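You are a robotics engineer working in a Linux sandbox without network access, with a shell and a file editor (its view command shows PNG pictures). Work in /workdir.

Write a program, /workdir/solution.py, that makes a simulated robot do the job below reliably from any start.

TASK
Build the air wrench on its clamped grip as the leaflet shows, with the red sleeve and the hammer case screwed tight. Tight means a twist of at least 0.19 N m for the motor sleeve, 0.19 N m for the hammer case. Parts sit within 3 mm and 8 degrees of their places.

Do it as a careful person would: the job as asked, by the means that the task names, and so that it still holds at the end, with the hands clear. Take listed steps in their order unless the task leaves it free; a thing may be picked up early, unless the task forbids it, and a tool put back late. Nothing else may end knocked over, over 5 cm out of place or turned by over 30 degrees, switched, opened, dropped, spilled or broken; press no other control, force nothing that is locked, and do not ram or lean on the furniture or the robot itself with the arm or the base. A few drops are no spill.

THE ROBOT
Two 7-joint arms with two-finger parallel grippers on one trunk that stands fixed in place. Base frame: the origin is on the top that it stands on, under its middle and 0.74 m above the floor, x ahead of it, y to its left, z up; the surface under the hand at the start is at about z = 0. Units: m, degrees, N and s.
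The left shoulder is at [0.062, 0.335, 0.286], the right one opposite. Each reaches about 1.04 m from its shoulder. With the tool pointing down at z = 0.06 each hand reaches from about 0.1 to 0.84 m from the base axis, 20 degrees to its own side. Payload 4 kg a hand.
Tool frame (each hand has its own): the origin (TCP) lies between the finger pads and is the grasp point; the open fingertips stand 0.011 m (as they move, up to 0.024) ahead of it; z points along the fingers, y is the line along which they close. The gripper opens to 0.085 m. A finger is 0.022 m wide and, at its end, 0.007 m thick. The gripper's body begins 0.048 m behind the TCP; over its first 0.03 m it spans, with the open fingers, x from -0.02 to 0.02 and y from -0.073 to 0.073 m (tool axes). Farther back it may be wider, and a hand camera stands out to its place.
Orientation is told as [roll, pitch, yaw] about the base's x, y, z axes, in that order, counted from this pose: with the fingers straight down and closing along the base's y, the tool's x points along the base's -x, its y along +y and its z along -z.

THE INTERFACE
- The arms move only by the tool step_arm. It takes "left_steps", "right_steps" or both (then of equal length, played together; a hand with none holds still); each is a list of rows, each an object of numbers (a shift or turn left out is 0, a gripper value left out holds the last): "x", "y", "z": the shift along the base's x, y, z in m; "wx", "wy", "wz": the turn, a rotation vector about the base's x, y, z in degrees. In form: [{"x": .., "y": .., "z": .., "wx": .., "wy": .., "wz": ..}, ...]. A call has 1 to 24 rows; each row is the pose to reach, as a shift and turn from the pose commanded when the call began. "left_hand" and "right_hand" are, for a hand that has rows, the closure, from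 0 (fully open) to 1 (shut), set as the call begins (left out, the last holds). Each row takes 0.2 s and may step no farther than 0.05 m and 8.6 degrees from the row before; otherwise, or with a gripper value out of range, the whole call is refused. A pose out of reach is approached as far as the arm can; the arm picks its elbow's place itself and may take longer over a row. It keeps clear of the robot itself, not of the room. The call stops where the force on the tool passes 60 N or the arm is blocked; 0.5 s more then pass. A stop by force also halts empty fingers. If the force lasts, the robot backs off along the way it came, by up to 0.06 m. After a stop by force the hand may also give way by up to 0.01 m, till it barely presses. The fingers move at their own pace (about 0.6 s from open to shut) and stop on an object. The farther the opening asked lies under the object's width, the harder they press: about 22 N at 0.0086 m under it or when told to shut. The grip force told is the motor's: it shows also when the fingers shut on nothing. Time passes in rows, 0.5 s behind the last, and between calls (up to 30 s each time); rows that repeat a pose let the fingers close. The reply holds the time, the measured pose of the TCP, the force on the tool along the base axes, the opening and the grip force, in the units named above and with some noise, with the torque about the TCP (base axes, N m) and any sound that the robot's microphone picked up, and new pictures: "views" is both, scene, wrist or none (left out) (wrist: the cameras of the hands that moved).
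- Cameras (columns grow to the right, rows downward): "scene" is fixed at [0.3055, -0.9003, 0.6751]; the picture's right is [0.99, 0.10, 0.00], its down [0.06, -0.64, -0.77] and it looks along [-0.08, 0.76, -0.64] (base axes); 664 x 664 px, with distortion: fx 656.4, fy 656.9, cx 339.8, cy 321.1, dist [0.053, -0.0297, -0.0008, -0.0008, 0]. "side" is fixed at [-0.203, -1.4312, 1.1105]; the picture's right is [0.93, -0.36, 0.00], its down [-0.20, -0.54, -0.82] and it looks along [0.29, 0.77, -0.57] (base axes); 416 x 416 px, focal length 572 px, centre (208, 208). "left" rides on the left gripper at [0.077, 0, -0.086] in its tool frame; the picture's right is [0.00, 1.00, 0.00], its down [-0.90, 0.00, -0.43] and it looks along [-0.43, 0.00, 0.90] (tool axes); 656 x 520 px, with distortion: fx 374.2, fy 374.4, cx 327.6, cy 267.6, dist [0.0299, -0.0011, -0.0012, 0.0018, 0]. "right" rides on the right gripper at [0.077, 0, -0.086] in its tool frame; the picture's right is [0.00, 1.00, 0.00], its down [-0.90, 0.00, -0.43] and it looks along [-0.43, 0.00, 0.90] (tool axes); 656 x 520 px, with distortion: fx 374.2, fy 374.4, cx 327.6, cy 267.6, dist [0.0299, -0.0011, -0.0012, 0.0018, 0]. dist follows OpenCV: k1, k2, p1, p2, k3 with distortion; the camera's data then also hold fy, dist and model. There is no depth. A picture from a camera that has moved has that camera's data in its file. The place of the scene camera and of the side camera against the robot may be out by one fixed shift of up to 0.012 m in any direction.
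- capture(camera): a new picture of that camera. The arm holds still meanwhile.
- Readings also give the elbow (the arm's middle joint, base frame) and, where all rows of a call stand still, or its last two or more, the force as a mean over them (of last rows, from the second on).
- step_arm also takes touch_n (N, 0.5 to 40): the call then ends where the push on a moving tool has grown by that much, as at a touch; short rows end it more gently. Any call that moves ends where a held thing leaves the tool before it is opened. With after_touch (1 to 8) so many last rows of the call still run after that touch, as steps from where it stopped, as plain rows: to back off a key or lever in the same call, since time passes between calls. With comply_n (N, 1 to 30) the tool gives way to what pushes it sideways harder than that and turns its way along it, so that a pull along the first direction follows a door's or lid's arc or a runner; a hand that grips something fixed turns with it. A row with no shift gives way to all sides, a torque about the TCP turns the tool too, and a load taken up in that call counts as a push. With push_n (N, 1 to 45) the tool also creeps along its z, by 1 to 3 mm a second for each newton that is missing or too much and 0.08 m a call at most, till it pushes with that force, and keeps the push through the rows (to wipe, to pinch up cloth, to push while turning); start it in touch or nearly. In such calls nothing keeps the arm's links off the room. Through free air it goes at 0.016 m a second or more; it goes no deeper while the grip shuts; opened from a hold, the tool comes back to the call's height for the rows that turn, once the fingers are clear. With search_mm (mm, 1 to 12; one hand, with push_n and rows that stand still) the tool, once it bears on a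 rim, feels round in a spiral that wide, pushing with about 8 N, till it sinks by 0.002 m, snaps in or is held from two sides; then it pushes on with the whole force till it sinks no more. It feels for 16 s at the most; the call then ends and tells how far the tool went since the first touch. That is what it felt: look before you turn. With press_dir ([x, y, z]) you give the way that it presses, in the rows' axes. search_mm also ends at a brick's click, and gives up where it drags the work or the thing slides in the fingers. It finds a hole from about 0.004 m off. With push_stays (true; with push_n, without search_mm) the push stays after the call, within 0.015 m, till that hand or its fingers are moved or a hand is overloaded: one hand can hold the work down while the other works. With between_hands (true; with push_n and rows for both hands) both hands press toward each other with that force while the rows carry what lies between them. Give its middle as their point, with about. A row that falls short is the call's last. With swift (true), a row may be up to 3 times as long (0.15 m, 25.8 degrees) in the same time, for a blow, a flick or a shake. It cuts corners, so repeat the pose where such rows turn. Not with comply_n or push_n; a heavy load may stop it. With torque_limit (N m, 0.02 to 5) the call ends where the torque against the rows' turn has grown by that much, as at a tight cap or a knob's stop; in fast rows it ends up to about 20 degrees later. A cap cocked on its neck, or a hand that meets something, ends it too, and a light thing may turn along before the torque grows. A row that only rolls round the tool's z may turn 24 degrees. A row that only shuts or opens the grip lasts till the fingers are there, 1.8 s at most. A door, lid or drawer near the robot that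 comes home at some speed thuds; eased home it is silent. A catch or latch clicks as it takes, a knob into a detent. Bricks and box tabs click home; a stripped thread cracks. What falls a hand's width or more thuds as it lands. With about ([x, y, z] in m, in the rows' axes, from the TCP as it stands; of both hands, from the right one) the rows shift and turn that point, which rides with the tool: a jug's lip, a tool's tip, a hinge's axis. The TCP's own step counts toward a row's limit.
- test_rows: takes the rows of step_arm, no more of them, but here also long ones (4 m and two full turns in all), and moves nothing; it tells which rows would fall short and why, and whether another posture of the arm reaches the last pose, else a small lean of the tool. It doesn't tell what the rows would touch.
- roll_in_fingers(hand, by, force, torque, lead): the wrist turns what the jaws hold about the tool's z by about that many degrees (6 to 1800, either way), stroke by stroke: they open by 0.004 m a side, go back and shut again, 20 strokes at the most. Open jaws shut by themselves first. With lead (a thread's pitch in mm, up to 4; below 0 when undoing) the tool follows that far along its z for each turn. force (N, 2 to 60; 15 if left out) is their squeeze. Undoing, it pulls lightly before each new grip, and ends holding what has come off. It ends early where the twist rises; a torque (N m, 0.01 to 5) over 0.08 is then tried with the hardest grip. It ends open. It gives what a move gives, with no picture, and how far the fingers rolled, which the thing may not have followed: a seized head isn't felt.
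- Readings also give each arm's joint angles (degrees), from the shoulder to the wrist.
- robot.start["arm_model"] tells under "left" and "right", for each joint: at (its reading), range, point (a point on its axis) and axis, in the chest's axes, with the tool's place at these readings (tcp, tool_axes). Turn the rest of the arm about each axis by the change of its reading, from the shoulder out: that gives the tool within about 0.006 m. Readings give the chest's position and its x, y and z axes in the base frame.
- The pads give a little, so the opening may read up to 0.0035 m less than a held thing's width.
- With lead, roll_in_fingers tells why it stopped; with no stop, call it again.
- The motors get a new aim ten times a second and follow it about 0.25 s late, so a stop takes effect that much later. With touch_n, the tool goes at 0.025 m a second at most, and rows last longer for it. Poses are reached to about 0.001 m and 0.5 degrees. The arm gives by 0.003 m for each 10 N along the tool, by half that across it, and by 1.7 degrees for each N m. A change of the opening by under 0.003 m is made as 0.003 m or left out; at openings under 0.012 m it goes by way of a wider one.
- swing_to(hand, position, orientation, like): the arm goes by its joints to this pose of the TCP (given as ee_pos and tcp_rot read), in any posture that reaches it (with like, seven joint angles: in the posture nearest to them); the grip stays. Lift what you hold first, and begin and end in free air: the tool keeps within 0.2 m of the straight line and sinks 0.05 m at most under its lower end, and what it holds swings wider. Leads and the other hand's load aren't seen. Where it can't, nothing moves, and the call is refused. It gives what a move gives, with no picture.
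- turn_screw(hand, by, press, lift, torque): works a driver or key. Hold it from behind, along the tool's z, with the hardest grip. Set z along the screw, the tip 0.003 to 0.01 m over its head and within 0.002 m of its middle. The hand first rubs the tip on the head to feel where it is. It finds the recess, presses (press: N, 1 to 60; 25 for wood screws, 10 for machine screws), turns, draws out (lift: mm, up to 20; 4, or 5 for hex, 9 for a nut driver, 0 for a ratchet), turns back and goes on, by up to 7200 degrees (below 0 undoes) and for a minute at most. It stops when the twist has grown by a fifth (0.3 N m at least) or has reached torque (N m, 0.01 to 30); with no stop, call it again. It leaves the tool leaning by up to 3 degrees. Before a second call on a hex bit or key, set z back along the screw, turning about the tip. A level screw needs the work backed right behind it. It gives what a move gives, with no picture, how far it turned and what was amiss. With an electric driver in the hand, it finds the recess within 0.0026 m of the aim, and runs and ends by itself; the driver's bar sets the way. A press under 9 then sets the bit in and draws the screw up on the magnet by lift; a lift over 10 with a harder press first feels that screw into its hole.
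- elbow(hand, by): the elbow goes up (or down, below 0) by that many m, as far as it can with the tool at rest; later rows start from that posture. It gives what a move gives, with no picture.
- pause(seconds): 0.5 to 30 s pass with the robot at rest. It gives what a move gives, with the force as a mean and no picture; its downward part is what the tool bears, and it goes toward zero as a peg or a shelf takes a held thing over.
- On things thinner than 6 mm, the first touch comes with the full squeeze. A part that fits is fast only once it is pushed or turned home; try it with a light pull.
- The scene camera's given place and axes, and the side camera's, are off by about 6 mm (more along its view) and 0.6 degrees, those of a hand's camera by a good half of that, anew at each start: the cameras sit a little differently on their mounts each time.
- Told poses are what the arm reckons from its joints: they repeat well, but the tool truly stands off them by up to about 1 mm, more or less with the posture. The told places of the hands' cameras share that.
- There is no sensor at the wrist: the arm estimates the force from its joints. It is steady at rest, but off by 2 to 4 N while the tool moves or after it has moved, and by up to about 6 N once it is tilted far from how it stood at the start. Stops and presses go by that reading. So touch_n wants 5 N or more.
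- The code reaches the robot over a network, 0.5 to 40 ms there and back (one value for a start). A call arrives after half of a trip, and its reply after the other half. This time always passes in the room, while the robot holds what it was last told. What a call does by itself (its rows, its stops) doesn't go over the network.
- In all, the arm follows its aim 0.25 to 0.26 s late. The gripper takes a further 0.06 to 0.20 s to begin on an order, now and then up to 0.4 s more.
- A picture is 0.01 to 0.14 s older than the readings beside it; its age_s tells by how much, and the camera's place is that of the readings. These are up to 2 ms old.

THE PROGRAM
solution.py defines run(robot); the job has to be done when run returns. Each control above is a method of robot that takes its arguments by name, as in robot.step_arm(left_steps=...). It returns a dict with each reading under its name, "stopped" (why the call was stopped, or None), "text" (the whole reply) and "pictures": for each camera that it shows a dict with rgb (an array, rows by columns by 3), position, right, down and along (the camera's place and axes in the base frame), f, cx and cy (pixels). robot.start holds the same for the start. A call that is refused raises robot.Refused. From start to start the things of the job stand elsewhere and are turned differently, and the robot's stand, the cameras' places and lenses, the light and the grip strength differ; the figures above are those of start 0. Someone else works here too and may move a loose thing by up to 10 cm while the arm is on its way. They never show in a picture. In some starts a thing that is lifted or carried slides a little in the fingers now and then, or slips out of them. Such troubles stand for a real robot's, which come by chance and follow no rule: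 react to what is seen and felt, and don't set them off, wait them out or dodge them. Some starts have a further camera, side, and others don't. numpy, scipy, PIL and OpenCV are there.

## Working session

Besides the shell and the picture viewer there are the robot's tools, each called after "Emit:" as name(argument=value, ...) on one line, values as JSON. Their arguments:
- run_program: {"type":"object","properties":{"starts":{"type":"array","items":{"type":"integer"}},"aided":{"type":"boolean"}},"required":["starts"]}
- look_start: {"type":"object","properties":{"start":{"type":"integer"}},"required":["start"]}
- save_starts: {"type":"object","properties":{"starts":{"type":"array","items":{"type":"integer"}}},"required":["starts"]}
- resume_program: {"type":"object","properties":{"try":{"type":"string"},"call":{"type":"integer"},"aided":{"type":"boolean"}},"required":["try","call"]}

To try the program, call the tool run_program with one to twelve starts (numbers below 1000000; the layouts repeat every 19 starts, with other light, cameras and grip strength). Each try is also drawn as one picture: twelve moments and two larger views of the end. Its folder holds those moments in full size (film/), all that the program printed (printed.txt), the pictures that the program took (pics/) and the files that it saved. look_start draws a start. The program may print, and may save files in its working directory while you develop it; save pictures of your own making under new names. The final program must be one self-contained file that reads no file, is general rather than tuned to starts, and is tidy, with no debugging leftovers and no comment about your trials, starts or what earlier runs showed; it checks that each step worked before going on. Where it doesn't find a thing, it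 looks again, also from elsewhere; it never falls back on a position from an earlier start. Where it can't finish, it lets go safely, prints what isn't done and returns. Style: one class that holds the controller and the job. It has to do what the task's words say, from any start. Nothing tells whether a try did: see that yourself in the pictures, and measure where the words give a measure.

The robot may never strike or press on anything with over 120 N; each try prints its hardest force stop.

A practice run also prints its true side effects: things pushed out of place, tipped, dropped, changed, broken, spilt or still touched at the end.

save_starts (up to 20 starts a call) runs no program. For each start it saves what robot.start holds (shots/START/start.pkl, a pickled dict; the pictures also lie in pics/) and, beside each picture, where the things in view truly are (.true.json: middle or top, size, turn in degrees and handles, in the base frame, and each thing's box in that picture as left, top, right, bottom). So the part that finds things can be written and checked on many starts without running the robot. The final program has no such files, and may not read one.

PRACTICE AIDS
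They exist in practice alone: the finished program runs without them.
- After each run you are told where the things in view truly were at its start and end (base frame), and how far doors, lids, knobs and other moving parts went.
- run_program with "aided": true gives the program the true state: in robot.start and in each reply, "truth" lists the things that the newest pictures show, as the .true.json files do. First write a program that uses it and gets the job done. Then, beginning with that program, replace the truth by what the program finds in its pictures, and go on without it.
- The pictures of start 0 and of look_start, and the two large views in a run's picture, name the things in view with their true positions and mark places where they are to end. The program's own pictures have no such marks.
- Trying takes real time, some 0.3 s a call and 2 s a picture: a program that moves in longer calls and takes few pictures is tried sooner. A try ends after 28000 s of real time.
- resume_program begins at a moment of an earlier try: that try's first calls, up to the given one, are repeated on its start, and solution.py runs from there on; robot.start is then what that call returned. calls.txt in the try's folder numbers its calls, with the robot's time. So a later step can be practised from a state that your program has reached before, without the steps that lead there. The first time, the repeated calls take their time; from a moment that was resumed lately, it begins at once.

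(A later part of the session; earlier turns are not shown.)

```bash
cd /workdir; cat src/20_class.py
```

```text
class Builder:
    """The controller and the job. InterruptedError ends one attempt, RuntimeError the whole job."""

    def __init__(self, robot):
        self.robot, self.state = robot, robot.start
        self.arm = {hand: self.read_arm(hand) for hand in HANDS}
        self.aim = {hand: self.pose(hand) for hand in HANDS}
        self.told = {hand: inv(self.pose(hand)) @ self.told_camera(robot.start["pictures"][hand]) for hand in HANDS}
        self.mount = dict(self.told)
        self.dazzled = None
        self.bench = -0.0006
        self.room = np.zeros(MAP_SHAPE, np.float32)
        self.wood = np.zeros(MAP_SHAPE, np.uint8)
        self.clips = np.zeros((0, 3))
        self.grip = {}
        self.parts = []
        self.steps = leaflet()
        self.held = None
        self.rest = {"left": self.station(0.4, 0.26), "right": self.station(0.4, -0.52)}
        self.parked = set()
        self.trail = None
        self.traces = {}
        self.phantoms = []

    def log(self, *words):  #D
        def show(w):  #D
            if isinstance(w, np.ndarray): return "[" + " ".join("%.1f" % x for x in w.ravel()) + "]"  #D
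            return "%.2f" % w if isinstance(w, float) else str(w)  #D
        with open("log.txt", "a") as f: print("%.0f" % self.state["time"], *map(show, words), file=f)  #D
  #D
    # ------------------------------------------------------------ the arms

    def pose(self, hand):
        R = Rotation.from_euler("xyz", self.state[hand + "_tcp_rot"], degrees=True).as_matrix()
        return frame(self.state[hand + "_ee_pos"], R @ DOWN)

    def width(self, hand):
        return self.state[hand + "_gripper_width"]

    def joints(self, hand):
        return np.array([self.state[hand + "_joint angles"]])

    def read_arm(self, hand):
        model = self.state["arm_model"][hand]
        arm = record(at=np.array(model["at"]), range=np.array(model["range"]), axes=unit(np.array(model["axis"])),
                     points=np.vstack([model["point"], model["tcp"]]) + self.state["chest position"],
                     tool=np.array(model["tool_axes"]).T)
        points, axes, tool = (value[0] for value in self.chain(arm, np.zeros((1, 7))))
        arm.signs, arm.upright = np.round(axes.sum(1)), tool[:3, :3]
        arm.shoulder, arm.lengths = np.r_[points[0, :2], points[1, 2]], np.diff(points[1::2, 2])
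        return arm

    @staticmethod
    def chain(arm, joints):
        """The joints' places and axes and the tool's pose, for rows of joint angles."""
        R, points, axes = np.tile(np.eye(3), (len(joints), 1, 1)), [np.tile(arm.points[0], (len(joints), 1))], []
        for j, axis in enumerate(arm.axes):
            axes.append(R @ axis)
            R = R @ turn(axis, joints[:, j] - arm.at[j])
            points.append(points[-1] + R @ (arm.points[j + 1] - arm.points[j]))
        return np.stack(points, 1), np.stack(axes, 1), frame(points[-1], R @ arm.tool)

    def postures(self, hand, tools):
        """Joint angles with the elbow up for these tool poses, and the degrees left to the nearest limit."""
        arm = self.arm[hand]
        upper, fore, wrist = arm.lengths
        reach = tools[:, :3, 3] - wrist * tools[:, :3, 2] - arm.shoulder
        length = norm(reach, axis=1)
        bend = np.arccos(np.clip((length ** 2 - upper ** 2 - fore ** 2) / (2 * upper * fore), -1, 1))
        lean = np.arccos(reach[:, 2] / length) - np.arctan2(fore * np.sin(bend), upper + fore * np.cos(bend))
        heading, lean, bend = np.degrees([np.arctan2(reach[:, 1], reach[:, 0]), lean, bend])
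        M = np.swapaxes(turn(Z, heading) @ turn(Y, lean + bend), 1, 2) @ tools[:, :3, :3] @ arm.upright.T
        hand_joints = np.degrees(np.c_[np.arctan2(M[:, 1, 2], M[:, 0, 2]), np.arccos(np.clip(M[:, 2, 2], -1, 1)),
                                       np.arctan2(M[:, 2, 1], -M[:, 2, 0])])
        flipped = abs(hand_joints[:, 0]) > 110
        hand_joints[flipped] = hand_joints[flipped] * [1, -1, 1] + [180, 0, 180]
        joints = wrap(np.c_[heading, lean, 0 * lean, bend, hand_joints] * arm.signs)
        spare = np.minimum(joints - arm.range[:, 0], arm.range[:, 1] - joints) * [1, 1, 1, 2, 1, 1, 0.6]
        return joints, np.minimum(spare.min(1), bend - 20)

    def links(self, hand, joints):
        """Points along the arm from above the shoulder to the palm, for rows of joint angles."""
        points = self.chain(self.arm[hand], joints)[0]
        return np.stack([points[:, j] + share * (points[:, j + 2] - points[:, j])
                         for j, shares in ((1, (0.4, 0.55, 0.7, 0.85)), (3, (0, 0.2, 0.4, 0.6, 0.8)),
                                           (5, (0, 0.2, 0.4, 0.6, 0.8))) for share in shares], 1)

    def distance_to(self, hand, points):
        """How far points are from the middle line of an arm as it stands."""
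        arm = np.vstack([self.links(hand, self.joints(hand))[0], self.pose(hand)[:3, 3]])
        return norm(points[..., None, :] - arm, axis=-1).min(-1)

    # --------------------------------------------------------------- moving

    @staticmethod
    def between(A, B, stride):
        shift, twist = B[:3, 3] - A[:3, 3], rotvec(B[:3, :3] @ A[:3, :3].T)
        count = max(1, math.ceil(norm(shift) / stride), math.ceil(norm(twist) / 8))
        return [twisted(A, np.r_[shift, twist] * (k + 1) / count) for k in range(count)]

    def rows(self, hand, poses):
        A = self.aim[hand]
        return [dict(zip(("x", "y", "z", "wx", "wy", "wz"),
                         map(float, np.r_[T[:3, 3] - A[:3, 3], rotvec(T[:3, :3] @ A[:3, :3].T)]))) for T in poses]

    def move(self, hand, goal, stride=0.04, opening=None, **options):
        """Goes straight to a pose, by so much a row; whether a touch ended it early."""
        poses = self.between(self.aim[hand], goal, stride)
        if opening is not None:
            options[hand + "_hand"] = float(np.clip(1 - opening / 0.085, 0, 1))
        for first in range(0, len(poses), 24):
            start, part = self.aim[hand], poses[first:first + 24]
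            self.state = self.robot.step_arm(**{hand + "_steps": self.rows(hand, part)}, **options)
            if self.state["stopped"] and "on the row's line" in self.state["text"]:
                way = part[-1][:3, 3] - start[:3, 3]
                share = (self.pose(hand)[:3, 3] - start[:3, 3]) @ way / (way @ way + 1e-12)
                self.aim[hand] = shifted(part[-1], (np.clip(share, 0, 1) - 1) * way)
                self.check_hold()
                return True
            self.check_arrival(hand, part[-1])
        return False

    def check_arrival(self, hand, goal):
        stopped, here = self.state["stopped"], self.pose(hand)
        short = norm(here[:3, 3] - goal[:3, 3]) > 0.008 or norm(rotvec(here[:3, :3] @ goal[:3, :3].T)) > 3
        self.aim[hand] = here if stopped or short else goal
        self.parked.discard(hand)
        if stopped or short: self.log("STOP", hand, (stopped or "")[:90], (here[:3, 3] - goal[:3, 3]) / MM, here[:3, 3] / MM, "" if stopped else self.state["text"][-400:])  #D
        self.check_hold()
        if stopped or short:
            raise InterruptedError(f"the {hand} arm was held up")

    def check_hold(self):
        """Gives the held part up as lost when the fingers no longer stand as wide as it is."""
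        held = self.held
        if held and not -min(0.005, 0.7 * held.hold.width) < self.width(held.hand) - held.hold.width < 0.0025:
            self.held, self.trail = None, apply(self.pose(held.hand) @ held.T, Z * held.sort.height / 2)
            self.log("LOST", held.sort.name, self.width(held.hand) / MM, self.trail / MM)  #D
            raise InterruptedError(f"the {held.sort.name} is not in the fingers")

    def nudge(self, hand, by, **options):
        return self.move(hand, shifted(self.aim[hand], by), **options)

    def trim(self, hand, goal, within):
        """Corrects the aim till the tool reads this near to the goal across the vertical."""
        for _ in range(3):
            miss = (goal[:3, 3] - self.pose(hand)[:3, 3]) * [1, 1, 0]
            self.log("    trim", miss[:2] / MM, rotvec(goal[:3, :3] @ self.pose(hand)[:3, :3].T))  #D
            if norm(miss) < within:
                break
            self.nudge(hand, miss)

    def swing(self, hand, goal, joints=None, splits=3):
        """Goes to a pose by the joints; a swing that is refused is made in halves."""
        joints = self.postures(hand, goal[None])[0] if joints is None else joints
        orientation = Rotation.from_matrix(goal[:3, :3] @ DOWN).as_euler("xyz", degrees=True)
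        before, t0 = self.joints(hand), self.state["time"]  #D
        try:
            self.state = self.robot.swing_to(hand=hand, position=goal[:3, 3].tolist(),
                                             orientation=orientation.tolist(), like=joints[0].tolist())
        except self.robot.Refused as refusal:
            self.log("REFUSED", refusal, self.joints(hand), joints)  #D
            if not splits:
                raise InterruptedError(f"the {hand} arm finds no way") from refusal
            middle = (self.joints(hand) + joints) / 2
            self.swing(hand, self.chain(self.arm[hand], middle)[2][0], middle, splits - 1)
            self.swing(hand, goal, joints, splits - 1)
        else:
            self.log("    swing", hand, abs(self.joints(hand) - before).max(), self.state["time"] - t0, self.joints(hand), abs(self.joints(hand) - joints).max())  #D
            self.check_arrival(hand, goal)

    def route(self, hand, goal):
        """By how much both ends of a swing are best raised, and whether it then clears all that is known."""
        start, idle = self.aim[hand], other_than(hand)
        points = [finger_skin(self.width(hand), self.width(hand))[::3], HAND_SKIN[::2]]
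        if self.held and self.held.hand == hand:
            points.append(apply(self.held.T, self.held.sort.skin[::9]))
        heights = self.heights()
        tall = heights * (heights > 0.31)
        ceiling = np.maximum(grown(heights - tall, 0.02).clip(0.04, None) + 0.02, grown(tall, 0.004))
        drift = self.joints(hand) - self.postures(hand, start[None])[0]
        options = []
        for lifts in sorted(product((0, 0.03, 0.06, 0.1, 0.15, 0.21, 0.28), repeat=2), key=sum):
            joints, spare = self.postures(hand, shifted(np.array([start, goal]), np.outer(lifts, Z)))
            path = np.linspace(joints[0] + drift[0], joints[1], 40)
            swept = apply(self.chain(self.arm[hand], path)[2], np.vstack(points))
            fouls = (swept[..., 2] < ceiling[cells_of(swept)]).sum() + 1e6 * (spare[np.array(lifts) > 0] < 5).sum()
            if idle not in self.parked:
                fouls += 6 * (self.distance_to(idle, swept[::2, ::3]) < 0.1).sum()
            if not fouls:
                return *lifts, True
            options.append((fouls + 100 * sum(lifts), lifts))
        return *min(options)[1], False

    def hop(self, hand, goal):
        """Goes up as far as needed, and swings to above a pose."""
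        for again in (False, True):
            first, last, clear = self.route(hand, goal)
            if not first or again and not clear:
                break
            self.nudge(hand, Z * first, stride=0.025)
        if not clear: self.log("  UNCLEAR", hand, self.aim[hand][:3, 3] / MM, goal[:3, 3] / MM, last)  #D
        self.swing(hand, shifted(goal, Z * last))

    def cross(self, hand, goal, opening=None):
        """Goes up, across and down to a pose; by way of the open bench where the direct way isn't clear."""
        if not self.route(hand, goal)[2]:
            self.log("  DETOUR")  #D
            idle_near = other_than(hand) not in self.parked
            y = 0.45 * (self.arm[hand].shoulder[1] + goal[1, 3]) / 2
            self.hop(hand, self.rest[hand] if idle_near else self.station(0.42, y, 0.38))
        self.hop(hand, goal)
        if self.aim[hand][2, 3] > goal[2, 3] + 0.002 or opening:
            self.move(hand, goal, 0.025, opening)

    def travel(self, hand, goal, opening=None):
        self.park(other_than(hand))
        self.cross(hand, goal, opening)

    @staticmethod
    def station(x, y, z=0.4, pitch=0):
        """The tool's pose that puts its camera at this place."""
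        return frame([x, y, z], turn(Y, pitch) @ turn(Z, 180) @ DOWN) @ frame([-0.077, 0, 0.086])

    def park(self, hand):
        if hand not in self.parked:
            self.cross(hand, self.rest[hand])
            self.parked.add(hand)

    def look(self, hand):
        reply = self.robot.capture(camera=hand)
        self.state = {**self.state, **reply}
        idle = other_than(hand)
        arm = self.links(idle, self.joints(idle))[0]
        view = self.make_view(reply["pictures"][hand], hand, self.pose(hand), self.width(hand),
                              np.vstack([STAND, np.c_[arm, np.full(len(arm), 0.06)]]))
        for hull in finger_hulls(self.width(idle))[1:] * (idle not in self.parked):
            self.blank(view, view.clear, apply(self.pose(idle), hull))
        self.save(view)  #D
        return view

    def save(self, view):  #D
        import pickle  #D
        self.shots = getattr(self, "shots", 0) + 1  #D
        self.log("    look", self.shots)  #D
        keep = {k: getattr(view, k) for k in ("hand", "tool", "width", "focal", "centre", "dist")}  #D
        with open("views.pkl", "ab") as f:  #D
            pickle.dump(dict(keep, n=self.shots, truth=self.state.get('truth'), mount=dict(self.mount), grip=dict(self.grip), bench=self.bench,  #D
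                             held=self.held and (self.held.sort.name, self.held.T, self.pose(self.held.hand), self.held.hand),  #D
                             parts=[(p.sort.name, '', p.T) for p in self.parts], room=self.shots == 15 and (self.room, self.wood),  #D
                             stack=[(s.sort.name, s.seat) for s in self.steps if s.done],  #D
                             jpg=cv2.imencode(".jpg", view.soft, [1, 97, cv2.IMWRITE_JPEG_SAMPLING_FACTOR, cv2.IMWRITE_JPEG_SAMPLING_FACTOR_444])[1]), f)  #D
  #D
```

```bash
cd /workdir; cat src/30_vision.py src/32_find.py
```

```text
    # -------------------------------------------------------------- pictures

    def make_view(self, picture, hand, tool, width, balls=()):
        """A picture with its lens, the hand's pose, and a mask of what the robot doesn't cover."""
        view = record(hand=hand, tool=tool, width=width, edges=None, labels=None,
                      soft=cv2.GaussianBlur(np.ascontiguousarray(picture["rgb"]), (0, 0), 0.6),
                      focal=np.array([picture["f"], picture.get("fy", picture["f"])]),
                      centre=np.array([picture["cx"], picture["cy"]]),
                      dist=np.array(picture.get("dist", np.zeros(5))))
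        view.free = np.ones(view.soft.shape[:2], np.uint8)
        for hull in finger_hulls(width):
            self.blank(view, view.free, apply(tool, hull))
        view.free = cv2.erode(view.free, np.ones((7, 7), np.uint8), borderValue=0)
        view.clear = view.free.copy()
        sphere = unit(np.array(list(product((-1, 0, 1), repeat=3))))
        camera = self.camera(view)
        for ball in balls:
            if (ball[:3] - camera[:3, 3]) @ camera[:3, 2] > 2 * ball[3]:
                self.blank(view, view.clear, ball[:3] + 1.1 * ball[3] * sphere)
        return view

    def blank(self, view, mask, points):
        outline = self.project(view, points).clip(-3000, 3000).astype(np.int32)
        cv2.fillConvexPoly(mask, cv2.convexHull(outline), 0)

    @staticmethod
    def told_camera(picture):
        u, _, vt = np.linalg.svd(np.c_[picture["right"], picture["down"], picture["along"]])
        return frame(picture["position"], u @ vt)

    def camera(self, view):
        return view.tool @ self.mount[view.hand]

    def project(self, view, points):
        seen = apply(inv(self.camera(view)), points)
        depth = np.maximum(seen[..., 2], 1e-3)
        x, y = seen[..., 0] / depth, seen[..., 1] / depth
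        k1, k2, p1, p2, k3 = view.dist
        r = np.minimum(x * x + y * y, 3)
        gain = 1 + r * (k1 + r * (k2 + r * k3))
        return np.stack([x * gain + 2 * p1 * x * y + p2 * (r + 2 * x * x),
                         y * gain + p1 * (r + 2 * y * y) + 2 * p2 * x * y], -1) * view.focal + view.centre

    def in_sight(self, view, points, screens):
        """Which points none of these bodies hides from the camera."""
        eye, seen = self.camera(view)[:3, 3], np.ones(len(points), bool)
        for body, T in screens:
            seen &= ~hidden(body.tubes, apply(inv(T), points), apply(inv(T), eye))
        return seen

    def outline(self, view, body, T, screens=()):
        """The edges of a body that a view shows: points, pixels and normals in the picture."""
        eye = apply(inv(T), self.camera(view)[:3, 3])
        samples = np.vstack([body.edges] + [flanks(side, eye) for side in body.sides])
        samples = samples[~hidden(body.tubes, samples[:, :3], eye)]
        points = apply(T, samples[:, :3])
        uv = self.project(view, points)
        tangent = self.project(view, points + 1e-4 * samples[:, 3:] @ T[:3, :3].T) - uv
        keep = norm(tangent, axis=1) > (0.25 * np.median(norm(tangent, axis=1)) if len(uv) else 0)
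        if len(uv) and body not in PADS:
            keep &= sample(view.clear, uv[None], cv2.INTER_NEAREST)[0] > 0
        keep &= self.in_sight(view, points, screens)
        return points[keep], uv[keep], unit(tangent[keep])[:, ::-1] * [1, -1]

    @staticmethod
    def find_edges(view, uv, normal, reach):
        """Offset (pixels) along each normal to the nearest clear edge, and how clear it is."""
        steps = np.arange(-reach - 1, reach + 1.01, 0.5)
        across = uv[:, None] + steps[None, :, None] * normal[:, None]
        aside = (normal[:, ::-1] * [1, -1])[:, None]
        profile = sum(sample(view.soft, across + k * aside).astype(np.float32) for k in (-1, 0, 1)) / 3
        slope = norm(profile[:, 2:] - profile[:, :-2], axis=2)
        contrast = slope / (profile[:, 1:-1].mean(2) + 25)
        steps = steps[1:-1]
        peak = (slope[:, 1:-1] >= slope[:, 2:]) & (slope[:, 1:-1] > slope[:, :-2])
        merit = peak * np.sqrt(contrast[:, 1:-1]) * np.exp(-(steps[1:-1] / reach) ** 2)
        row, best = np.arange(len(uv)), merit.argmax(1) + 1
        a, b, c = (slope[row, best + k] for k in (-1, 0, 1))
        found = merit.max(1) > 0
        offset = steps[best] + 0.25 * (a - c) / np.minimum(a - 2 * b + c, -1e-6)
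        return offset * found, np.clip(contrast[row, best] / 0.1 - 0.15, 0, 1) * found

    @staticmethod
    def edge_maps(view):
        """Edge strength in eight directions, less the local clutter."""
        if view.edges is None:
            dx, dy = (cv2.Sobel(view.soft, cv2.CV_32F, *order, scale=0.125) for order in ((1, 0), (0, 1)))
            level = view.soft.mean(2, dtype=np.float32) + 25
            maps = []
            for a in np.arange(8) * np.pi / 8:
                c, s = math.cos(a), math.sin(a)
                net = (norm(dx * c + dy * s, axis=2) - 0.8 * norm(dy * c - dx * s, axis=2)) / level
                strength = cv2.GaussianBlur(np.sqrt(np.clip(net / 0.16 - 0.08, 0, 1)), (0, 0), 0.7)
                maps.append(((strength - 0.7 * cv2.blur(strength, (13, 13))) * 127).astype(np.int8))
            view.edges = np.array(maps)
        return view.edges

    def edge_votes(self, view, uv, normal):
        """Summed edge strength for an outline at many trial places (uv: trials x points x 2)."""
        maps = self.edge_maps(view)
        way = np.round(np.arctan2(normal[:, 1], normal[:, 0]) / np.pi * 8).astype(int) % 8
        column = np.round(uv[..., 0]).astype(int).clip(0, maps.shape[2] - 1)
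        row = np.round(uv[..., 1]).astype(int).clip(0, maps.shape[1] - 1)
        return maps[way, row, column].sum(-1) / 127

    def find_pads(self, hand, views):
        """Shifts a camera's mount till the light faces of both pads stand where all of its views show them."""
        level = np.mean([np.log(view.soft.mean(2, dtype=np.float32) + 5) for view in views], 0)
        view, told, shifts, trials = views[0], self.told[hand], pixel_shifts(45), []
        depth = apply(inv(told), PADS[0].light)[:, 2].mean()
        for ahead in np.arange(-14, 15) * MM:
            self.mount[hand], votes = told @ frame(Z * ahead), 0
            for pad in PADS:
                light, dark = (sample(level, self.project(view, apply(view.tool, spots)) + shifts)
                               for spots in (pad.light, pad.dark))
                votes += cv2.dilate((light.mean(1) - dark.mean(1) - light.std(1)).reshape(91, 91), np.ones((3, 3)))
            trials.append((votes.max(), *(shifts[votes.argmax(), 0] / view.focal * (ahead - depth)), ahead))
        self.mount[hand] = told @ frame(max(trials)[1:])

    def edge_rows(self, view, body, T, reach, screens=(), span=0):
        """Linearised edge offsets by a twist of the body (base axes) and of the camera's mount."""
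        points, uv, normal = self.outline(view, body, T, screens)
        if len(uv) < 4:
            return np.zeros((0, 6)), np.zeros((0, 6)), np.zeros(0), np.zeros(0)
        shifts = pixel_shifts(span)
        shift = shifts[self.edge_votes(view, uv + shifts, normal).argmax() if span else 0, 0]
        offset, weight = self.find_edges(view, uv + shift, normal, reach)
        camera = self.camera(view)
        seen = apply(inv(camera), points)
        gain = normal * view.focal / seen[:, 2:]
        gain = np.c_[gain, -(gain * seen[:, :2]).sum(1) / seen[:, 2]]
        world = gain @ camera[:3, :3].T
        by_body = np.c_[world, np.cross(points - T[:3, 3], world) * np.pi / 180]
        by_mount = -np.c_[gain, np.cross(seen, gain) * np.pi / 180]
        return by_body, by_mount, offset + normal @ shift, weight

    def fit_mount(self, hand, views, grip):
        """Fits the camera's mount to its own finger pads and to the grip seen at several rolls."""
        spread = np.r_[0.01, 0.01, 0.003, 0.2, 0.2, 5, [0.004] * 3, [0.5] * 3, [0.0001] * 3 * len(views)]
        state = np.zeros(len(spread))
        rounds = [(reach, 0, 0.0) for reach in (3, 3, 2, 2)]
        rounds += [(reach, span, 0.2) for reach, span in ((3, 22), (3, 5), (3, 0), (2, 0), (2, 0),
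                                                          (1.5, 0), (1.5, 0), (1.5, 0))]
        for reach, span, trust in rounds:
            blocks = []
            for k, view in enumerate(views):
                for pad in PADS:
                    _, by_mount, offset, weight = self.edge_rows(view, pad, view.tool, reach)
                    J = np.zeros((len(offset), len(state)))
                    J[:, 6:12] = by_mount
                    blocks.append((J, offset, weight))
                if trust:
                    own = slice(12 + 3 * k, 15 + 3 * k)
                    by_body, by_mount, offset, weight = self.edge_rows(
                        view, GRIP, shifted(grip, (state * spread)[own]), reach, span=span)
                    J = np.zeros((len(offset), len(state)))
                    J[:, :6], J[:, 6:12], J[:, own] = by_body, by_mount, by_body[:, :3]
                    blocks.append((J, offset, weight * trust))
            J, offset, weight = (np.concatenate(column) for column in zip(*blocks))
            step = robust_step(J * spread, offset, weight, state, 0.3 * reach + 0.5 * span)
            state += step
            grip = twisted(grip, (step * spread)[:6])
            self.mount[hand] = self.mount[hand] @ twisted(np.eye(4), (step * spread)[6:12])
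        return grip, np.median(abs(offset[weight > 0.05]))

    def fit(self, body, T, views, spread, reaches=(3, 2, 2, 1.5, 1.5), axes=np.eye(3), screens=()):
        """Moves a body till its edges lie on those of the pictures; spread bounds the six freedoms."""
        basis = np.kron(np.eye(2), axes) * spread
        state = np.zeros(6)
        for reach in reaches:
            rows = [self.edge_rows(view, body, T, reach, screens) for view in views]
            J, _, offset, weight = (np.concatenate(column) for column in zip(*rows))
            step = robust_step(J @ basis, offset, weight, state, 0.3 * reach)
            state += step
            T = twisted(T, basis @ step)
        match = weight * np.exp(-(offset - J @ basis @ step) ** 2)
        return T, match.sum() / (len(match) + 3)

    def align(self, body, T, views, span, pitch, screens=()):
        """Tries the body on a grid of level shifts; the best place and its score."""
        steps = np.arange(-round(span / pitch), round(span / pitch) + 1) * pitch
        shifts = np.stack(np.meshgrid(steps, steps, 0), -1).reshape(-1, 3)
        votes, count = np.zeros(len(shifts)), 10
        for view in views:
            points, uv, normal = self.outline(view, body, T, screens)
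            if len(uv):
                middle = points.mean(0)
                moved = self.project(view, middle + shifts) - self.project(view, middle)
                votes += self.edge_votes(view, uv + moved[:, None], normal)
                count += len(uv)
        return shifted(T, shifts[votes.argmax()]), votes.max() / count

    def score(self, body, T, views, screens=()):
        """How well the pictures' edges bear out a body at this pose."""
        return self.align(body, T, views, 0, 1, screens)[1]

    # ------------------------------------------------------- finding things

    @staticmethod
    def labels(view):
        """The material of each pixel, judged against the bench's own colour in this picture."""
        if view.labels is None:
            level = np.log(view.soft.astype(np.float32) + 4)
            colour = level[..., ::2] - level[..., 1:2]
            some = colour[::4, ::4][view.clear[::4, ::4] > 0]
            green = -some.sum(1)
            bench = np.median(some[green >= np.percentile(green, 75)], 0)
            for _ in range(5):
                distance = norm(some - bench, axis=1)
                bench = np.median(some[distance <= max(0.08, distance.min())], 0)
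            red, blue = (colour - bench).transpose(2, 0, 1)
            view.labels = np.argmin([(red - a) ** 2 + (blue - b) ** 2 for a, b in MATERIALS.values()],
                                    0).astype(np.uint8)
        return view.labels

    def material(self, view, names):
        return np.array([name in names for name in MATERIALS], np.uint8)[self.labels(view)]

    def from_above(self, view, images, z):
        """Pictures laid onto the map of the bench, as if all they show were at this height."""
        rows, columns = ((np.arange(n // 8) * 8 + 3.5) * CELL for n in MAP_SHAPE)
        grid = np.stack(np.broadcast_arrays(rows[:, None] + MAP_ORIGIN[0], columns + MAP_ORIGIN[1], z), -1)
        uv = cv2.resize(self.project(view, grid).clip(-2000, 2000).astype(np.float32), MAP_SHAPE[::-1])
        return [sample(image.astype(np.float32), uv) for image in images]

    def coverage(self, views, names, z):
        """On the map: the share of the views that show these materials there, and how many views."""
        shown, seen = sum(
            np.array(self.from_above(view, [self.material(view, names) & view.clear, view.clear], z))
            * (0.2 if view.hand == self.dazzled and "bench" not in names else 1) for view in views)
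        return shown / (seen + 0.1), seen

    @staticmethod
    def stencils(sort, way):
        """For each heading: weights on the map's cells, for the part's patch and against its border."""
        reach = math.ceil((norm(apply(way.T, sort.skin)[:, :2], axis=1).max() + 0.008) / CELL)
        radius = np.hypot(*np.mgrid[-reach:reach + 1, -reach:reach + 1]) * CELL / MM
        if way.ring:
            outer, inner = way.ring
            patch = (radius <= outer) & (radius >= inner)
            border = (radius > outer + 2) & (radius < outer + 7) | (radius < inner - 3)
            yield 0, patch / patch.sum() - 0.8 * border / border.sum()
            return
        for heading in range(0, 360, 15):
            patch = np.zeros(radius.shape, np.uint8)
            cells = np.round(apply(spin(heading) @ way.T, sort.skin * [0.85, 0.85, 1]) / CELL).astype(int)
            patch[cells[:, 0] + reach, cells[:, 1] + reach] = 1
            border = grown(patch, 0.008) - grown(patch, 0.002)
            yield heading, patch / patch.sum() - 0.6 * border / border.sum()

    def patches(self, views, sort, way, floor, allowed, count):
        """Poses on a floor at which a part's coloured patch stands out, the likeliest first."""
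        if not allowed.any():
            return []
        share = self.coverage(views, way.material.split(), floor + way.level)[0].astype(np.float32)
        merit, headings = np.zeros(MAP_SHAPE, np.float32), np.zeros(MAP_SHAPE)
        for heading, stencil in self.stencils(sort, way):
            match = cv2.filter2D(share, -1, stencil) * allowed
            headings[match > merit] = heading
            merit = np.maximum(merit, match)
        found = []
        while len(found) < count and merit.max() > 0.2:
            cell = np.unravel_index(merit.argmax(), merit.shape)
            spot = frame([*(MAP_ORIGIN + np.array(cell) * CELL), floor])
            found.append(loose_part(sort, spot @ spin(headings[cell]) @ way.T, merit=merit[cell]))
            cv2.circle(merit, (int(cell[1]), int(cell[0])), len(stencil) // 2, 0, -1)
        return found

    def views_of(self, views, point):
        """The three nearest views that show a point."""
        showing = [view for view in views
                   if sample(view.clear, self.project(view, point)[None, None], cv2.INTER_NEAREST)[0, 0]]
        return sorted(showing, key=lambda view: norm(self.camera(view)[:3, 3] - point))[:3]

    def in_rack(self, part):
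        return part.sort is VANE and part.T[2, 2] > 0.98 and part.T[2, 3] < 0.01 and self.wood[cells_of(part.T[:3, 3])]

    def across_rack(self, point):
        """The heading of the slots of the rack at a point: square to its length."""
        racks = cv2.connectedComponents(self.wood)[1]
        cells = np.argwhere(racks == racks[cells_of(point)])
        return bearing_of(np.linalg.eigh(np.cov(cells.T))[1][:, 0])

    def screens_for(self, part):
        """What may hide a part: the work, and the rack that a vane stands in."""
        screens = self.stack("left")
        if self.in_rack(part):
            screens.append((record(tubes=[tube(100, -10, RACK / MM)]), frame([*part.T[:2, 3], 0])))
        return screens

    def settle(self, part, views, span, turns, loose=False):
        """Fits a part's place, heading and roll, and if loose its height and lean; the pose and its score."""
        sort, screens = part.sort, self.screens_for(part)
        trials = [self.align(sort, turned(part.T, turn(Z, degrees), middle_of(part)), views, span,
                             max(span / 12, 0.4 * MM), screens) for degrees in turns]
        T = max(trials, key=lambda trial: trial[1])[0]
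        rolls = bool(sort.period and sort.rolls and abs(T[2, 2]) < 0.3)
        if rolls:
            trials = [self.align(sort, T @ spin(degrees), views, 0.0012, 0.0004, screens)
                      for degrees in wrap(np.arange(30) * sort.period / 30, sort.period)]
            T = max(trials, key=lambda trial: trial[1])[0]
        spread = [0.003, 0.003, 0.002 * loose, 5 * (loose or rolls), 5 * loose, 5 * (len(turns) > 1)]
        T, _ = self.fit(sort, T, views, spread, axes=turn(Z, bearing_of(T[:3, 2])), screens=screens)
        return T, self.score(sort, T, views, screens)

    @staticmethod
    def turns_for(part, within, either_end=False):
        """The turns about the vertical to try for a part whose heading is known within so many degrees."""
        if not upright(part):
            turns = np.arange(0, 360, 4 if part.sort.height > 0.035 else 9)
            return turns[abs(wrap(turns, 180 if either_end else 360)) <= within]
        turns = np.unique(np.arange(-9, 9) * part.sort.period / 18)
        return turns[abs(turns) <= within]

    def work(self):
        """Points all over the grip and what is built on it, and the level of its top."""
        points = np.vstack([apply(T, body.skin) for body, T in self.stack("left")])
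        return points, np.percentile(relief(points)[around(self.grip["left"][:3, 3], 0.02) > 0], 60)

    def floors(self, sort, way, everywhere):
        """The levels on which a part may rest, each with its area of the map."""
        points, top = self.work()
        work = relief(points)
        floors = [(self.bench, (self.room == 0) & (work == 0))]
        if way in sort.leanings:
            floors = [(self.bench, (self.room < 0.03) & (work < 0.02))]
        if sort is VANE and way.ring:
            floors.insert(0, (self.bench + 0.003, self.wood))
        if not everywhere:
            return floors[:1]
        return floors + [(self.bench + RACK, grown(self.wood, 0.004)), (top, around(self.grip["left"][:3, 3], 0.025)),
                         (self.bench + 0.007, (work > 0) & (work < 0.009))]

    def candidates(self, sort, ways, within, views, area, count, everywhere):
        """Parts of a sort as they may rest in an area, each fitted and scored."""
        found = []
        for way in ways:
            loose, span = way in sort.leanings, 0.006 + 0.1 * sort.height * (not way.ring)
            for floor, allowed in self.floors(sort, way, everywhere):
                for part in self.patches(views, sort, way, floor, area * allowed, count):
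                    showing = self.views_of(views, middle_of(part))
                    if len(showing) > everywhere:
                        turns = self.turns_for(part, 90 if way.ring else within, either_end=True)
                        if self.in_rack(part):
                            part.T, turns = part.T @ spin(self.across_rack(part.T[:3, 3])), [0]
                        part.T, score = self.settle(part, showing, span, turns, loose)
                        part.score = score - 0.05 * loose
                        if floor > 0.03 or not self.in_work(part):
                            found.append(part)
        return found

    def in_work(self, part):
        """Whether much of a part would lie within the grip or what is built on it."""
        points = points_of(part)[::5]
        return np.any([inside(body.tubes, apply(inv(T), points)) for body, T in self.stack("left")], 0).mean() > 0.25

    def find_grip(self, views):
        """The grip's pose, from its blue plate and then from its edges."""
        blue = (self.coverage(views, ["blue"], 0.007)[0] > 0.5).astype(np.uint8)
        best = (None, 0.12)
        for blob in cv2.findContours(grown(blue, 0.006), cv2.RETR_EXTERNAL, cv2.CHAIN_APPROX_SIMPLE)[0]:
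            box = cv2.boxPoints(cv2.minAreaRect(blob))[:, ::-1] * CELL + MAP_ORIGIN
            short, long = sorted((box[1] - box[0], box[2] - box[1]), key=norm)
            if norm(short) > 0.07 and 0.13 < norm(long) < 0.3:
                for end, degrees in product((0, 180), range(-6, 7)):
                    T = frame([*box.mean(0), 0.001]) @ spin(bearing_of(long) + end) @ frame([-0.052, 0, 0])
                    trial = self.align(GRIP, T @ spin(degrees), self.views_of(views, T[:3, 3]), 0.02, 0.001)
                    best = max(best, trial, key=lambda pair: pair[1])
        return best[0]

    def map_room(self, views):
        """Heights of all that isn't a part of the job: racks, walls, and bulky or unseen things."""
        share, seen = self.coverage(views, ["bench"], 0.005)
        taken = share * seen < 0.5
        taken[grown(relief(apply(self.grip["left"], GRIP.skin)) > 0, 0.012) > 0] = False
        for points in map(points_of, self.parts):
            taken[grown(relief(points) > 0, 0.012 + 0.25 * points[:, 2].max()) > 0] = False
        wood = opened(self.coverage(views, ["wood"], RACK)[0] > 0.5, 0.002)
        self.wood = opened(1 - opened(1 - wood, 0.014), 0.012)
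        for part in self.parts:
            if part.sort is BRONZE:
                self.wood[around(middle_of(part), 0.029) > 0] = 0
        self.wood = opened(self.wood, 0.01)
        steel = (self.coverage(views, STEEL.split(), 0.004)[0] > 0.4) & (relief(*map(points_of, self.parts)) == 0)
        self.clips = np.insert(np.argwhere(steel & grown(self.wood, 0.024)) * CELL + MAP_ORIGIN, 2, 0.004, axis=1)
        large = grown(opened(taken, 0.05), 0.03) & taken
        stocked = grown(opened(self.wood, 0.036), 0.004)
        wall = opened(self.coverage(views, ["wall"], 0.0)[0] > 0.5, 0.012) & (large | stocked)
        far = MAP_ORIGIN[0] + CELL * np.arange(MAP_SHAPE[0])[:, None] > 0.45
        behind_foot = cv2.dilate(np.cumsum(large * far, 0, np.float32), np.ones((1, 31), np.uint8))
        slope = 0.03 + 1.8 * CELL * np.maximum(cv2.distanceTransform(large, cv2.DIST_L2, 3), behind_foot)
        self.room = np.max([0.012 * (opened(taken, 0.002) & grown(self.wood, 0.02)), RACK * self.wood,
                            0.08 * grown(stocked, 0.01), large * np.minimum(slope, 0.3), wall]
                           + [around(ball, ball[3]) * (ball[2] + ball[3]) for ball in STAND], 0).astype(np.float32)

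    def mask_known(self, view):
        """Blanks the racks' clips, the known parts and the work but for its top, lest they pass for a missing part."""
        work, top = self.work()
        off_axis = norm((work - self.grip["left"][:3, 3])[:, :2], axis=1) > 0.032
        flank = (work[:, 2] > 0.008) & (off_axis | (work[:, 2] < top - 0.004))
        points = np.vstack([self.clips, work[flank], *map(points_of, self.parts)])[::2]
        uv = np.round(self.project(view, points[self.in_sight(view, points, self.stack("left"))])).astype(int)
        columns, rows = uv[((uv >= 0) & (uv < view.clear.shape[::-1])).all(1)].T
        known = np.zeros_like(view.clear)
        known[rows, columns] = 1
        view.clear[cv2.dilate(known, np.ones((7, 7), np.uint8)) > 0] = 0

    def wanted(self):
        """The sorts that are still to be built in and whose place isn't known."""
        sorts = [step.sort for step in self.steps if not step.done]
        for part in self.parts + [self.held] * bool(self.held):
            if part.sort in sorts:
                sorts.remove(part.sort)
        return sorts

    def phantoms_at(self, part):
        """The parts of this sort that were struck off at about this place."""
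        return [other for other in self.phantoms
                if other.sort is part.sort and norm(middle_of(other) - middle_of(part)) < 0.01]

    def admit(self, found, least):
        """Adds those candidates to the parts that are wanted, well borne out, and not in another's place."""
        for part in sorted(found, key=lambda part: -part.score - 0.3 * part.merit):
            refuted = sum(1 + (abs(phantom.T[:3, 2] @ part.T[:3, 2]) > 0.98) for phantom in self.phantoms_at(part)) > 3
            if (part.sort in self.wanted() and part.score > least and part.merit > 0.3 and not refuted
                    and not any(overlap(part, other) for other in self.parts)):
                self.parts.append(part)
                if self.trail is not None: self.log("  FOUND", part.sort.name, part.score, part.merit, middle_of(part) / MM, math.degrees(math.acos(np.clip(part.T[2, 2], -1, 1))))  #D

    def find_parts(self, views, area, tumbled=False):
        """Looks for the wanted sorts in an area: as they usually rest, or in every way if they may have tumbled."""
        area = area * (grown(self.room, 0.004) < 0.03)
        for view in views * tumbled:
            self.mask_known(view)
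        for sort in KINDS:
            found = []
            rounds = [(sort.usual, 12, 0.26), (sort.usual, 90, 0.19)]
            if tumbled:
                rounds = [(sort.ways, 90, 0.33), (sort.leanings, 20 if sort.height > 2 * sort.radius else 90, 0.22)]
            for ways, within, least in rounds:
                if sort in self.wanted():
                    free = area * (relief(*map(points_of, self.parts)) == 0)
                    count = self.wanted().count(sort) + (1 if sort.radius > 0.015 or tumbled else 4)
                    found += self.candidates(sort, ways, within, views, free, count, tumbled)
                    self.admit(found, least)
```

```bash
cd /workdir; cat src/40_plan.py
```

```text
    # ------------------------------------------------------------- planning

    def stack(self, hand, without=None):
        """The grip and what is built on it, as this hand sees their places."""
        grip = self.grip[hand]
        built = [step for step in self.steps if step.done and step is not without]
        return [(GRIP, grip)] + [(step.sort, grip @ step.seat) for step in built]

    def heights(self, without=None, work=None):
        """The map of heights, without one part; work stands in for the grip and what is built on it."""
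        if work is None:
            work = self.stack("left") if self.grip else []
        bodies = work + [(part.sort, part.T) for part in self.parts if part is not without]
        return np.maximum(self.room, relief(*(apply(T, body.skin) for body, T in bodies)))

    @staticmethod
    def obstacles(heights, floor=0.0):
        """The heights over a floor, with growing margins (mm) around them."""
        heights = heights * (heights > floor + 0.003)
        maps = {margin: grown(heights, margin * MM) for margin in (0, 2, 5, 10, 18)}
        return record(maps=maps, coarse=cv2.dilate(maps[18], np.ones((41, 41), np.uint8)), floor=floor)

    @staticmethod
    def leaning(degrees):
        """The cost of a tool that leans so far."""
        return np.where(degrees < 58, degrees / 15 + (degrees / 55) ** 4, np.inf)

    def crowding(self, tools, fingers, obstacles, sink=0.0):
        """How far each pose leans and how little room it leaves, coming from above; infinite where there is none.

        The floor may stop the fingers short of the pose by as much as sink.
        """
        floor = obstacles.floor - sink - MM
        lean = np.degrees(np.arccos(np.clip(-tools[:, 2, 2], -1, 1)))
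        skew = abs(tools[:, 2, 1])
        cost = np.where(skew < 0.52, self.leaning(lean) - 0.8 * tools[:, 2, 0] + 8 * skew, np.inf)
        for points, penalties in ((fingers, {0: np.inf, 2: 3, 5: 1.5, 10: 0.4}),
                                  (HAND_SKIN, {5: np.inf, 10: 2, 18: 0.7})):
            live = np.flatnonzero(np.isfinite(cost))
            placed = apply(tools[live], points)
            cells = cells_of(placed)
            for margin, penalty in penalties.items():
                under = obstacles.maps[margin][cells]
                least = np.where((under > 0) | (points is HAND_SKIN), under + 0.6 * margin * MM, floor)
                cost[live[(placed[..., 2] < least).any(1)]] += penalty
        return cost

    def strain(self, hand, tools, cost, obstacles, beside=None):
        """Adds how hard the arm reaches each pose, and one above it; infinite where it can't.

        The other hand stands at the pose beside, or else at rest.
        """
        idle = other_than(hand)
        other = self.links(idle, self.postures(idle, (self.rest[idle] if beside is None else beside)[None])[0])[0]
        other = np.vstack([other, self.arm[idle].shoulder + np.outer((-0.08, 0, 0.08), Z)])
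        cost = cost.copy()
        for height in (0.1, 0):
            live = np.isfinite(cost)
            if live.any():
                poses = shifted(tools[live], Z * height)
                joints, spare = self.postures(hand, poses)
                links = np.hstack([self.links(hand, joints), apply(poses, [[0.06, 0, -0.13]])])
                apart = norm(links[:, :, None] - other, axis=3).min((1, 2))
                low = (links[:, :10, 2] - 0.05 < obstacles.coarse[cells_of(links[:, :10])]).any(1)
                effort = (abs(joints[:, 6]) / 600 + np.maximum(0, 25 - spare) / 25
                          + np.maximum(0, 25 - abs(joints[:, 5])) / 12 + np.maximum(0, 0.18 - apart) * 40
                          + np.maximum(0, 0.14 - apart) * 200 * (beside is None))
                cost[live] += np.where((spare < 4) | (apart < 0.12) | low, np.inf, effort)
        return cost

    @staticmethod
    def way_out(tools):
        """The steepest direction in which the jaws come off a part."""
        return unit(Z - tools[..., :3, 1] * tools[..., 2:3, 1])

    def tools_for(self, part, T, grip, chosen, floor):
        """Tool poses for some grasps of a hold, with the fingertips over the floor; and which of them grip well."""
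        tip = fingertip(grip.width)
        tools = T @ frame(grip.centre, grip.R[chosen])
        along = np.clip(grip.grasps[chosen, 2] * MM + np.clip(tools[:, 2, 0] / 0.7, -1, 1) * 0.006, -0.0085, 0.0085)
        tools = tools @ frame(np.c_[along, 0 * along, 0 * along + grip.depth - tip])
        lowest = (tools[:, 2, 3] + tip * tools[:, 2, 2] - 0.011 * abs(tools[:, 2, 0])
                  - (grip.width / 2 + 0.014) * abs(tools[:, 2, 1]))
        out = self.way_out(tools)
        tools = shifted(tools, out * (np.maximum(0, floor + 0.0008 - lowest) / out[:, 2].clip(0.1))[:, None])
        centre = apply(inv(tools), apply(T, grip.centre)[None])[:, 0]
        bite = np.minimum(tip - centre[:, 2], 0.011 - abs(centre[:, 0]))
        body = np.vstack([finger_skin(grip.width + 0.006, grip.width)[::2], HAND_SKIN[HAND_SKIN[:, 2] > -0.065]])
        fouls = inside(part.sort.tubes, apply(inv(T) @ tools, body)).any(1)
        return tools, (bite > -0.0005) & ~fouls

    def picks(self, part, obstacles, holds, penalty):
        """The ways to take a part, the easiest first; penalty tells the extra cost of each pitch."""
        sort, found = part.sort, []
        poses = [part.T] + [end_for_end(sort, part.T)] * (sort.reversible and not part.sure)
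        for T, grip in product(poses, holds):
            extra = penalty(abs(grip.grasps[:, 1])) + abs(grip.grasps[:, 2]) / 6
            chosen = np.flatnonzero(np.isfinite(extra) & (T[2, :3] @ grip.R[..., 2].T < -0.54)
                                    & (abs(T[2, :3] @ grip.R[..., 1].T) < 0.52))
            if not len(chosen):
                continue
            tools, sound = self.tools_for(part, T, grip, chosen, points_of(part)[:, 2].min())
            openings = np.clip(grip.width + np.array([0.013, 0.008, 0.0045]), 0.013, 0.085)
            costs = np.array([self.crowding(tools, finger_skin(opening, grip.width), obstacles) + tightness
                              for opening, tightness in zip(openings, (0, 0.8, 2))])
            overhang = norm((apply(T, grip.centre) - middle_of(part))[:2]) / 0.008
            base = np.where(sound, costs.min(0) + extra[chosen] + overhang, np.inf)
            for hand in HANDS:
                cost = self.strain(hand, tools, base, obstacles) + self.reluctance(hand)
                for failed_hand, R in part.failures:
                    cost += 4 * (failed_hand == hand) * (np.einsum("nij,ij->n", tools[:, :3, :3], R) > 2.8)
                found += [record(hand=hand, T=inv(tools[k]) @ T, offset=inv(part.T) @ tools[k], hold=grip,
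                                 grasp=grip.grasps[chosen[k]], opening=openings[costs[:, k].argmin()],
                                 cost=cost[k], sure=part.sure, target=None) for k in np.flatnonzero(np.isfinite(cost))]
        return sorted(found, key=lambda pick: pick.cost)

    def best_seat(self, held, step, obstacles):
        """Of the turns in which a held part may go in, the easiest: its cost and the turn."""
        turns = spin(np.arange(0, 360, step.sort.period or 10))
        local = shifted(step.seat, Z * (step.free - step.seat[2, 3])) @ turns @ inv(held.T)
        across = np.degrees(np.arccos(np.clip(abs(local[:, 0, 1]), 0, 1)))
        fits = (across < step.across + 3) & (norm(local[:, :2, 3], axis=1) >= step.outside)
        tools = self.grip[held.hand] @ local
        width = held.hold.width
        cost = self.crowding(tools, finger_skin(width + 0.008, width), obstacles) + across / 30 * (step.across < 90)
        cost = self.strain(held.hand, tools, np.where(fits, cost, np.inf), obstacles)
        return cost.min(), turns[cost.argmin()]

    def direct_pick(self, part, step, scene):
        """The easiest pick from which the part can go straight in, if there is one."""
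        seats, best = {}, record(cost=np.inf)
        for pick in self.picks(part, scene.bench, step.sort.holds[:1],
                               lambda pitch: np.where(np.isin(pitch, step.pitches), 0, np.inf)):
            if pick.cost < best.cost and not (step.lead and pick.grasp[2]):
                key = pick.hand, pick.grasp[0] % (step.sort.period or 10), *pick.grasp[1:]
                if key not in seats:
                    seats[key] = self.best_seat(pick, step, scene.grip)[0]
                pick.cost += seats[key]
                best = min(best, pick, key=lambda option: option.cost)
        return best if np.isfinite(best.cost) else None

    def free_places(self, held, sort, way, obstacles):
        """Poses in which a held part can be set down on the open bench, the easiest first.

        A squat part that is held at a slant may be let go a little over the bench.
        """
        hand, width = held.hand, held.hold.width
        room = cv2.distanceTransform((obstacles.maps[0] == 0).astype(np.uint8), cv2.DIST_L2, 3) * CELL
        spots = np.mgrid[0.12:0.56:0.02, -0.46:0.47:0.02].reshape(2, -1).T
        room = room[cells_of(spots)] - norm(apply(way.T, sort.skin)[:, :2], axis=1).max()
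        reach, to_work = (norm(spots - point[:2], axis=1) for point in (self.arm[hand].shoulder, self.grip[hand][:, 3]))
        merit = (30 * np.minimum(room, 0.07) - 6 * np.maximum(abs(reach - 0.42), 0.08) - 3 * abs(to_work - 0.17)
                 - 10 * np.maximum(0, 0.24 - spots[:, 0]))
        merit[(room < 0.012) | (to_work < 0.11)] = -np.inf
        rolled = way.T @ spin(np.arange(0, 360, 360 if way.ring else 5 if sort.rolls else 90))
        skews = abs((rolled @ inv(held.T))[:, 2, 1])
        rolled = rolled[skews < skews.min() + 0.02]
        rolled = shifted(rolled, -np.outer(apply(rolled, sort.skin)[..., 2].min(1), Z))
        poses, merits = [], []
        while len(merits) < 8 and np.isfinite(merit.max()):
            spot = spots[merit.argmax()]
            poses.append(np.vstack([frame([*spot, self.bench]) @ spin(yaw) @ rolled for yaw in range(0, 360, 20)]))
            merits.append(np.full(len(poses[-1]), merit.max()))
            merit[norm(spots - spot, axis=1) < 0.07] = -np.inf
        if not poses:
            return []
        poses = np.vstack(poses)
        tools = poses @ inv(held.T)
        sink = 0.009 * (bool(way.ring) and sort.height < 1.5 * sort.radius)
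        cost = self.crowding(tools, finger_skin(min(0.085, width + 0.008), width), obstacles, sink)
        cost = self.strain(hand, tools, cost - np.concatenate(merits), obstacles)
        return [loose_part(sort, poses[k], laid_out=True, sure=held.sure)
                for k in np.argsort(cost) if np.isfinite(cost[k])]

    @staticmethod
    def stations(sort):
        """The ways in which a part is set down, from the nearest to its seat to the farthest."""
        return [min(ways, key=lambda way: way.tilt) for tilt in (0, 90, 180)
                for ways in [[way for way in sort.ways if abs(way.tilt - tilt) < 30]] if ways]

    def transfer(self, part, way, scene, sequel):
        """A pick that takes a part to rest in this way on the open bench, where its sequel is easiest."""
        tried = set()
        for pick in self.picks(part, scene.bench, part.sort.holds, lambda pitch: self.leaning(abs(pitch - way.tilt))):
            key = pick.hand, pick.hold.identity, pick.grasp[1]
            if len(tried) < 8 and key not in tried:
                tried.add(key)
                least = np.inf
                for rank, target in enumerate(self.free_places(pick, part.sort, way, scene.open)[:40:5]):
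                    following = sequel(target) if least > 3 + 0.3 * rank else None
                    if following and following.cost + 0.3 * rank < least:
                        least, pick.target = following.cost + 0.3 * rank, target
                if pick.target:
                    return pick
        return None

    def plan(self, part, step, scene, stops):
        """A pick after which the part goes in with so many stops on the bench; its target is the first stop."""
        if not stops:
            return self.direct_pick(part, step, scene)
        later = record(bench=scene.open, open=scene.open, grip=scene.grip)
        return self.transfer(part, self.stations(part.sort)[stops - 1], scene,
                             lambda target: self.plan(target, step, later, stops - 1))

    def scene_for(self, part):
        heights = self.heights(part)
        return record(bench=self.obstacles(heights, points_of(part)[:, 2].min()),
                      open=self.obstacles(heights, self.bench),
                      grip=self.obstacles(self.heights(part, self.stack("left")[:1]) * self.off_axis()))

    def off_axis(self):
        """The map's cells that the work doesn't cover."""
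        return 1 - around(self.grip["left"][:3, 3], 0.033)

    def best_plan(self, part, step):
        """The plan with the fewest stops, unless one more stop is much easier."""
        scene, best = self.scene_for(part), None
        for stops in range(len(self.stations(part.sort)) + 1):
            if best and (best.cost < 9 + 3 * stops or part.laid_out and len(part.failures) < 2):
                break
            pick = self.plan(part, step, scene, stops)
            if pick:
                pick.cost += 3 * stops
                best = pick if not best or pick.cost < best.cost else best
        return best

    def clearing(self, part):
        """A pick that takes a part out of the way, if there is one."""
        scene = self.scene_for(part)
        picks = (self.transfer(part, way, scene, lambda _: record(cost=0)) for way in self.stations(part.sort))
        return next(filter(None, picks), None)
```

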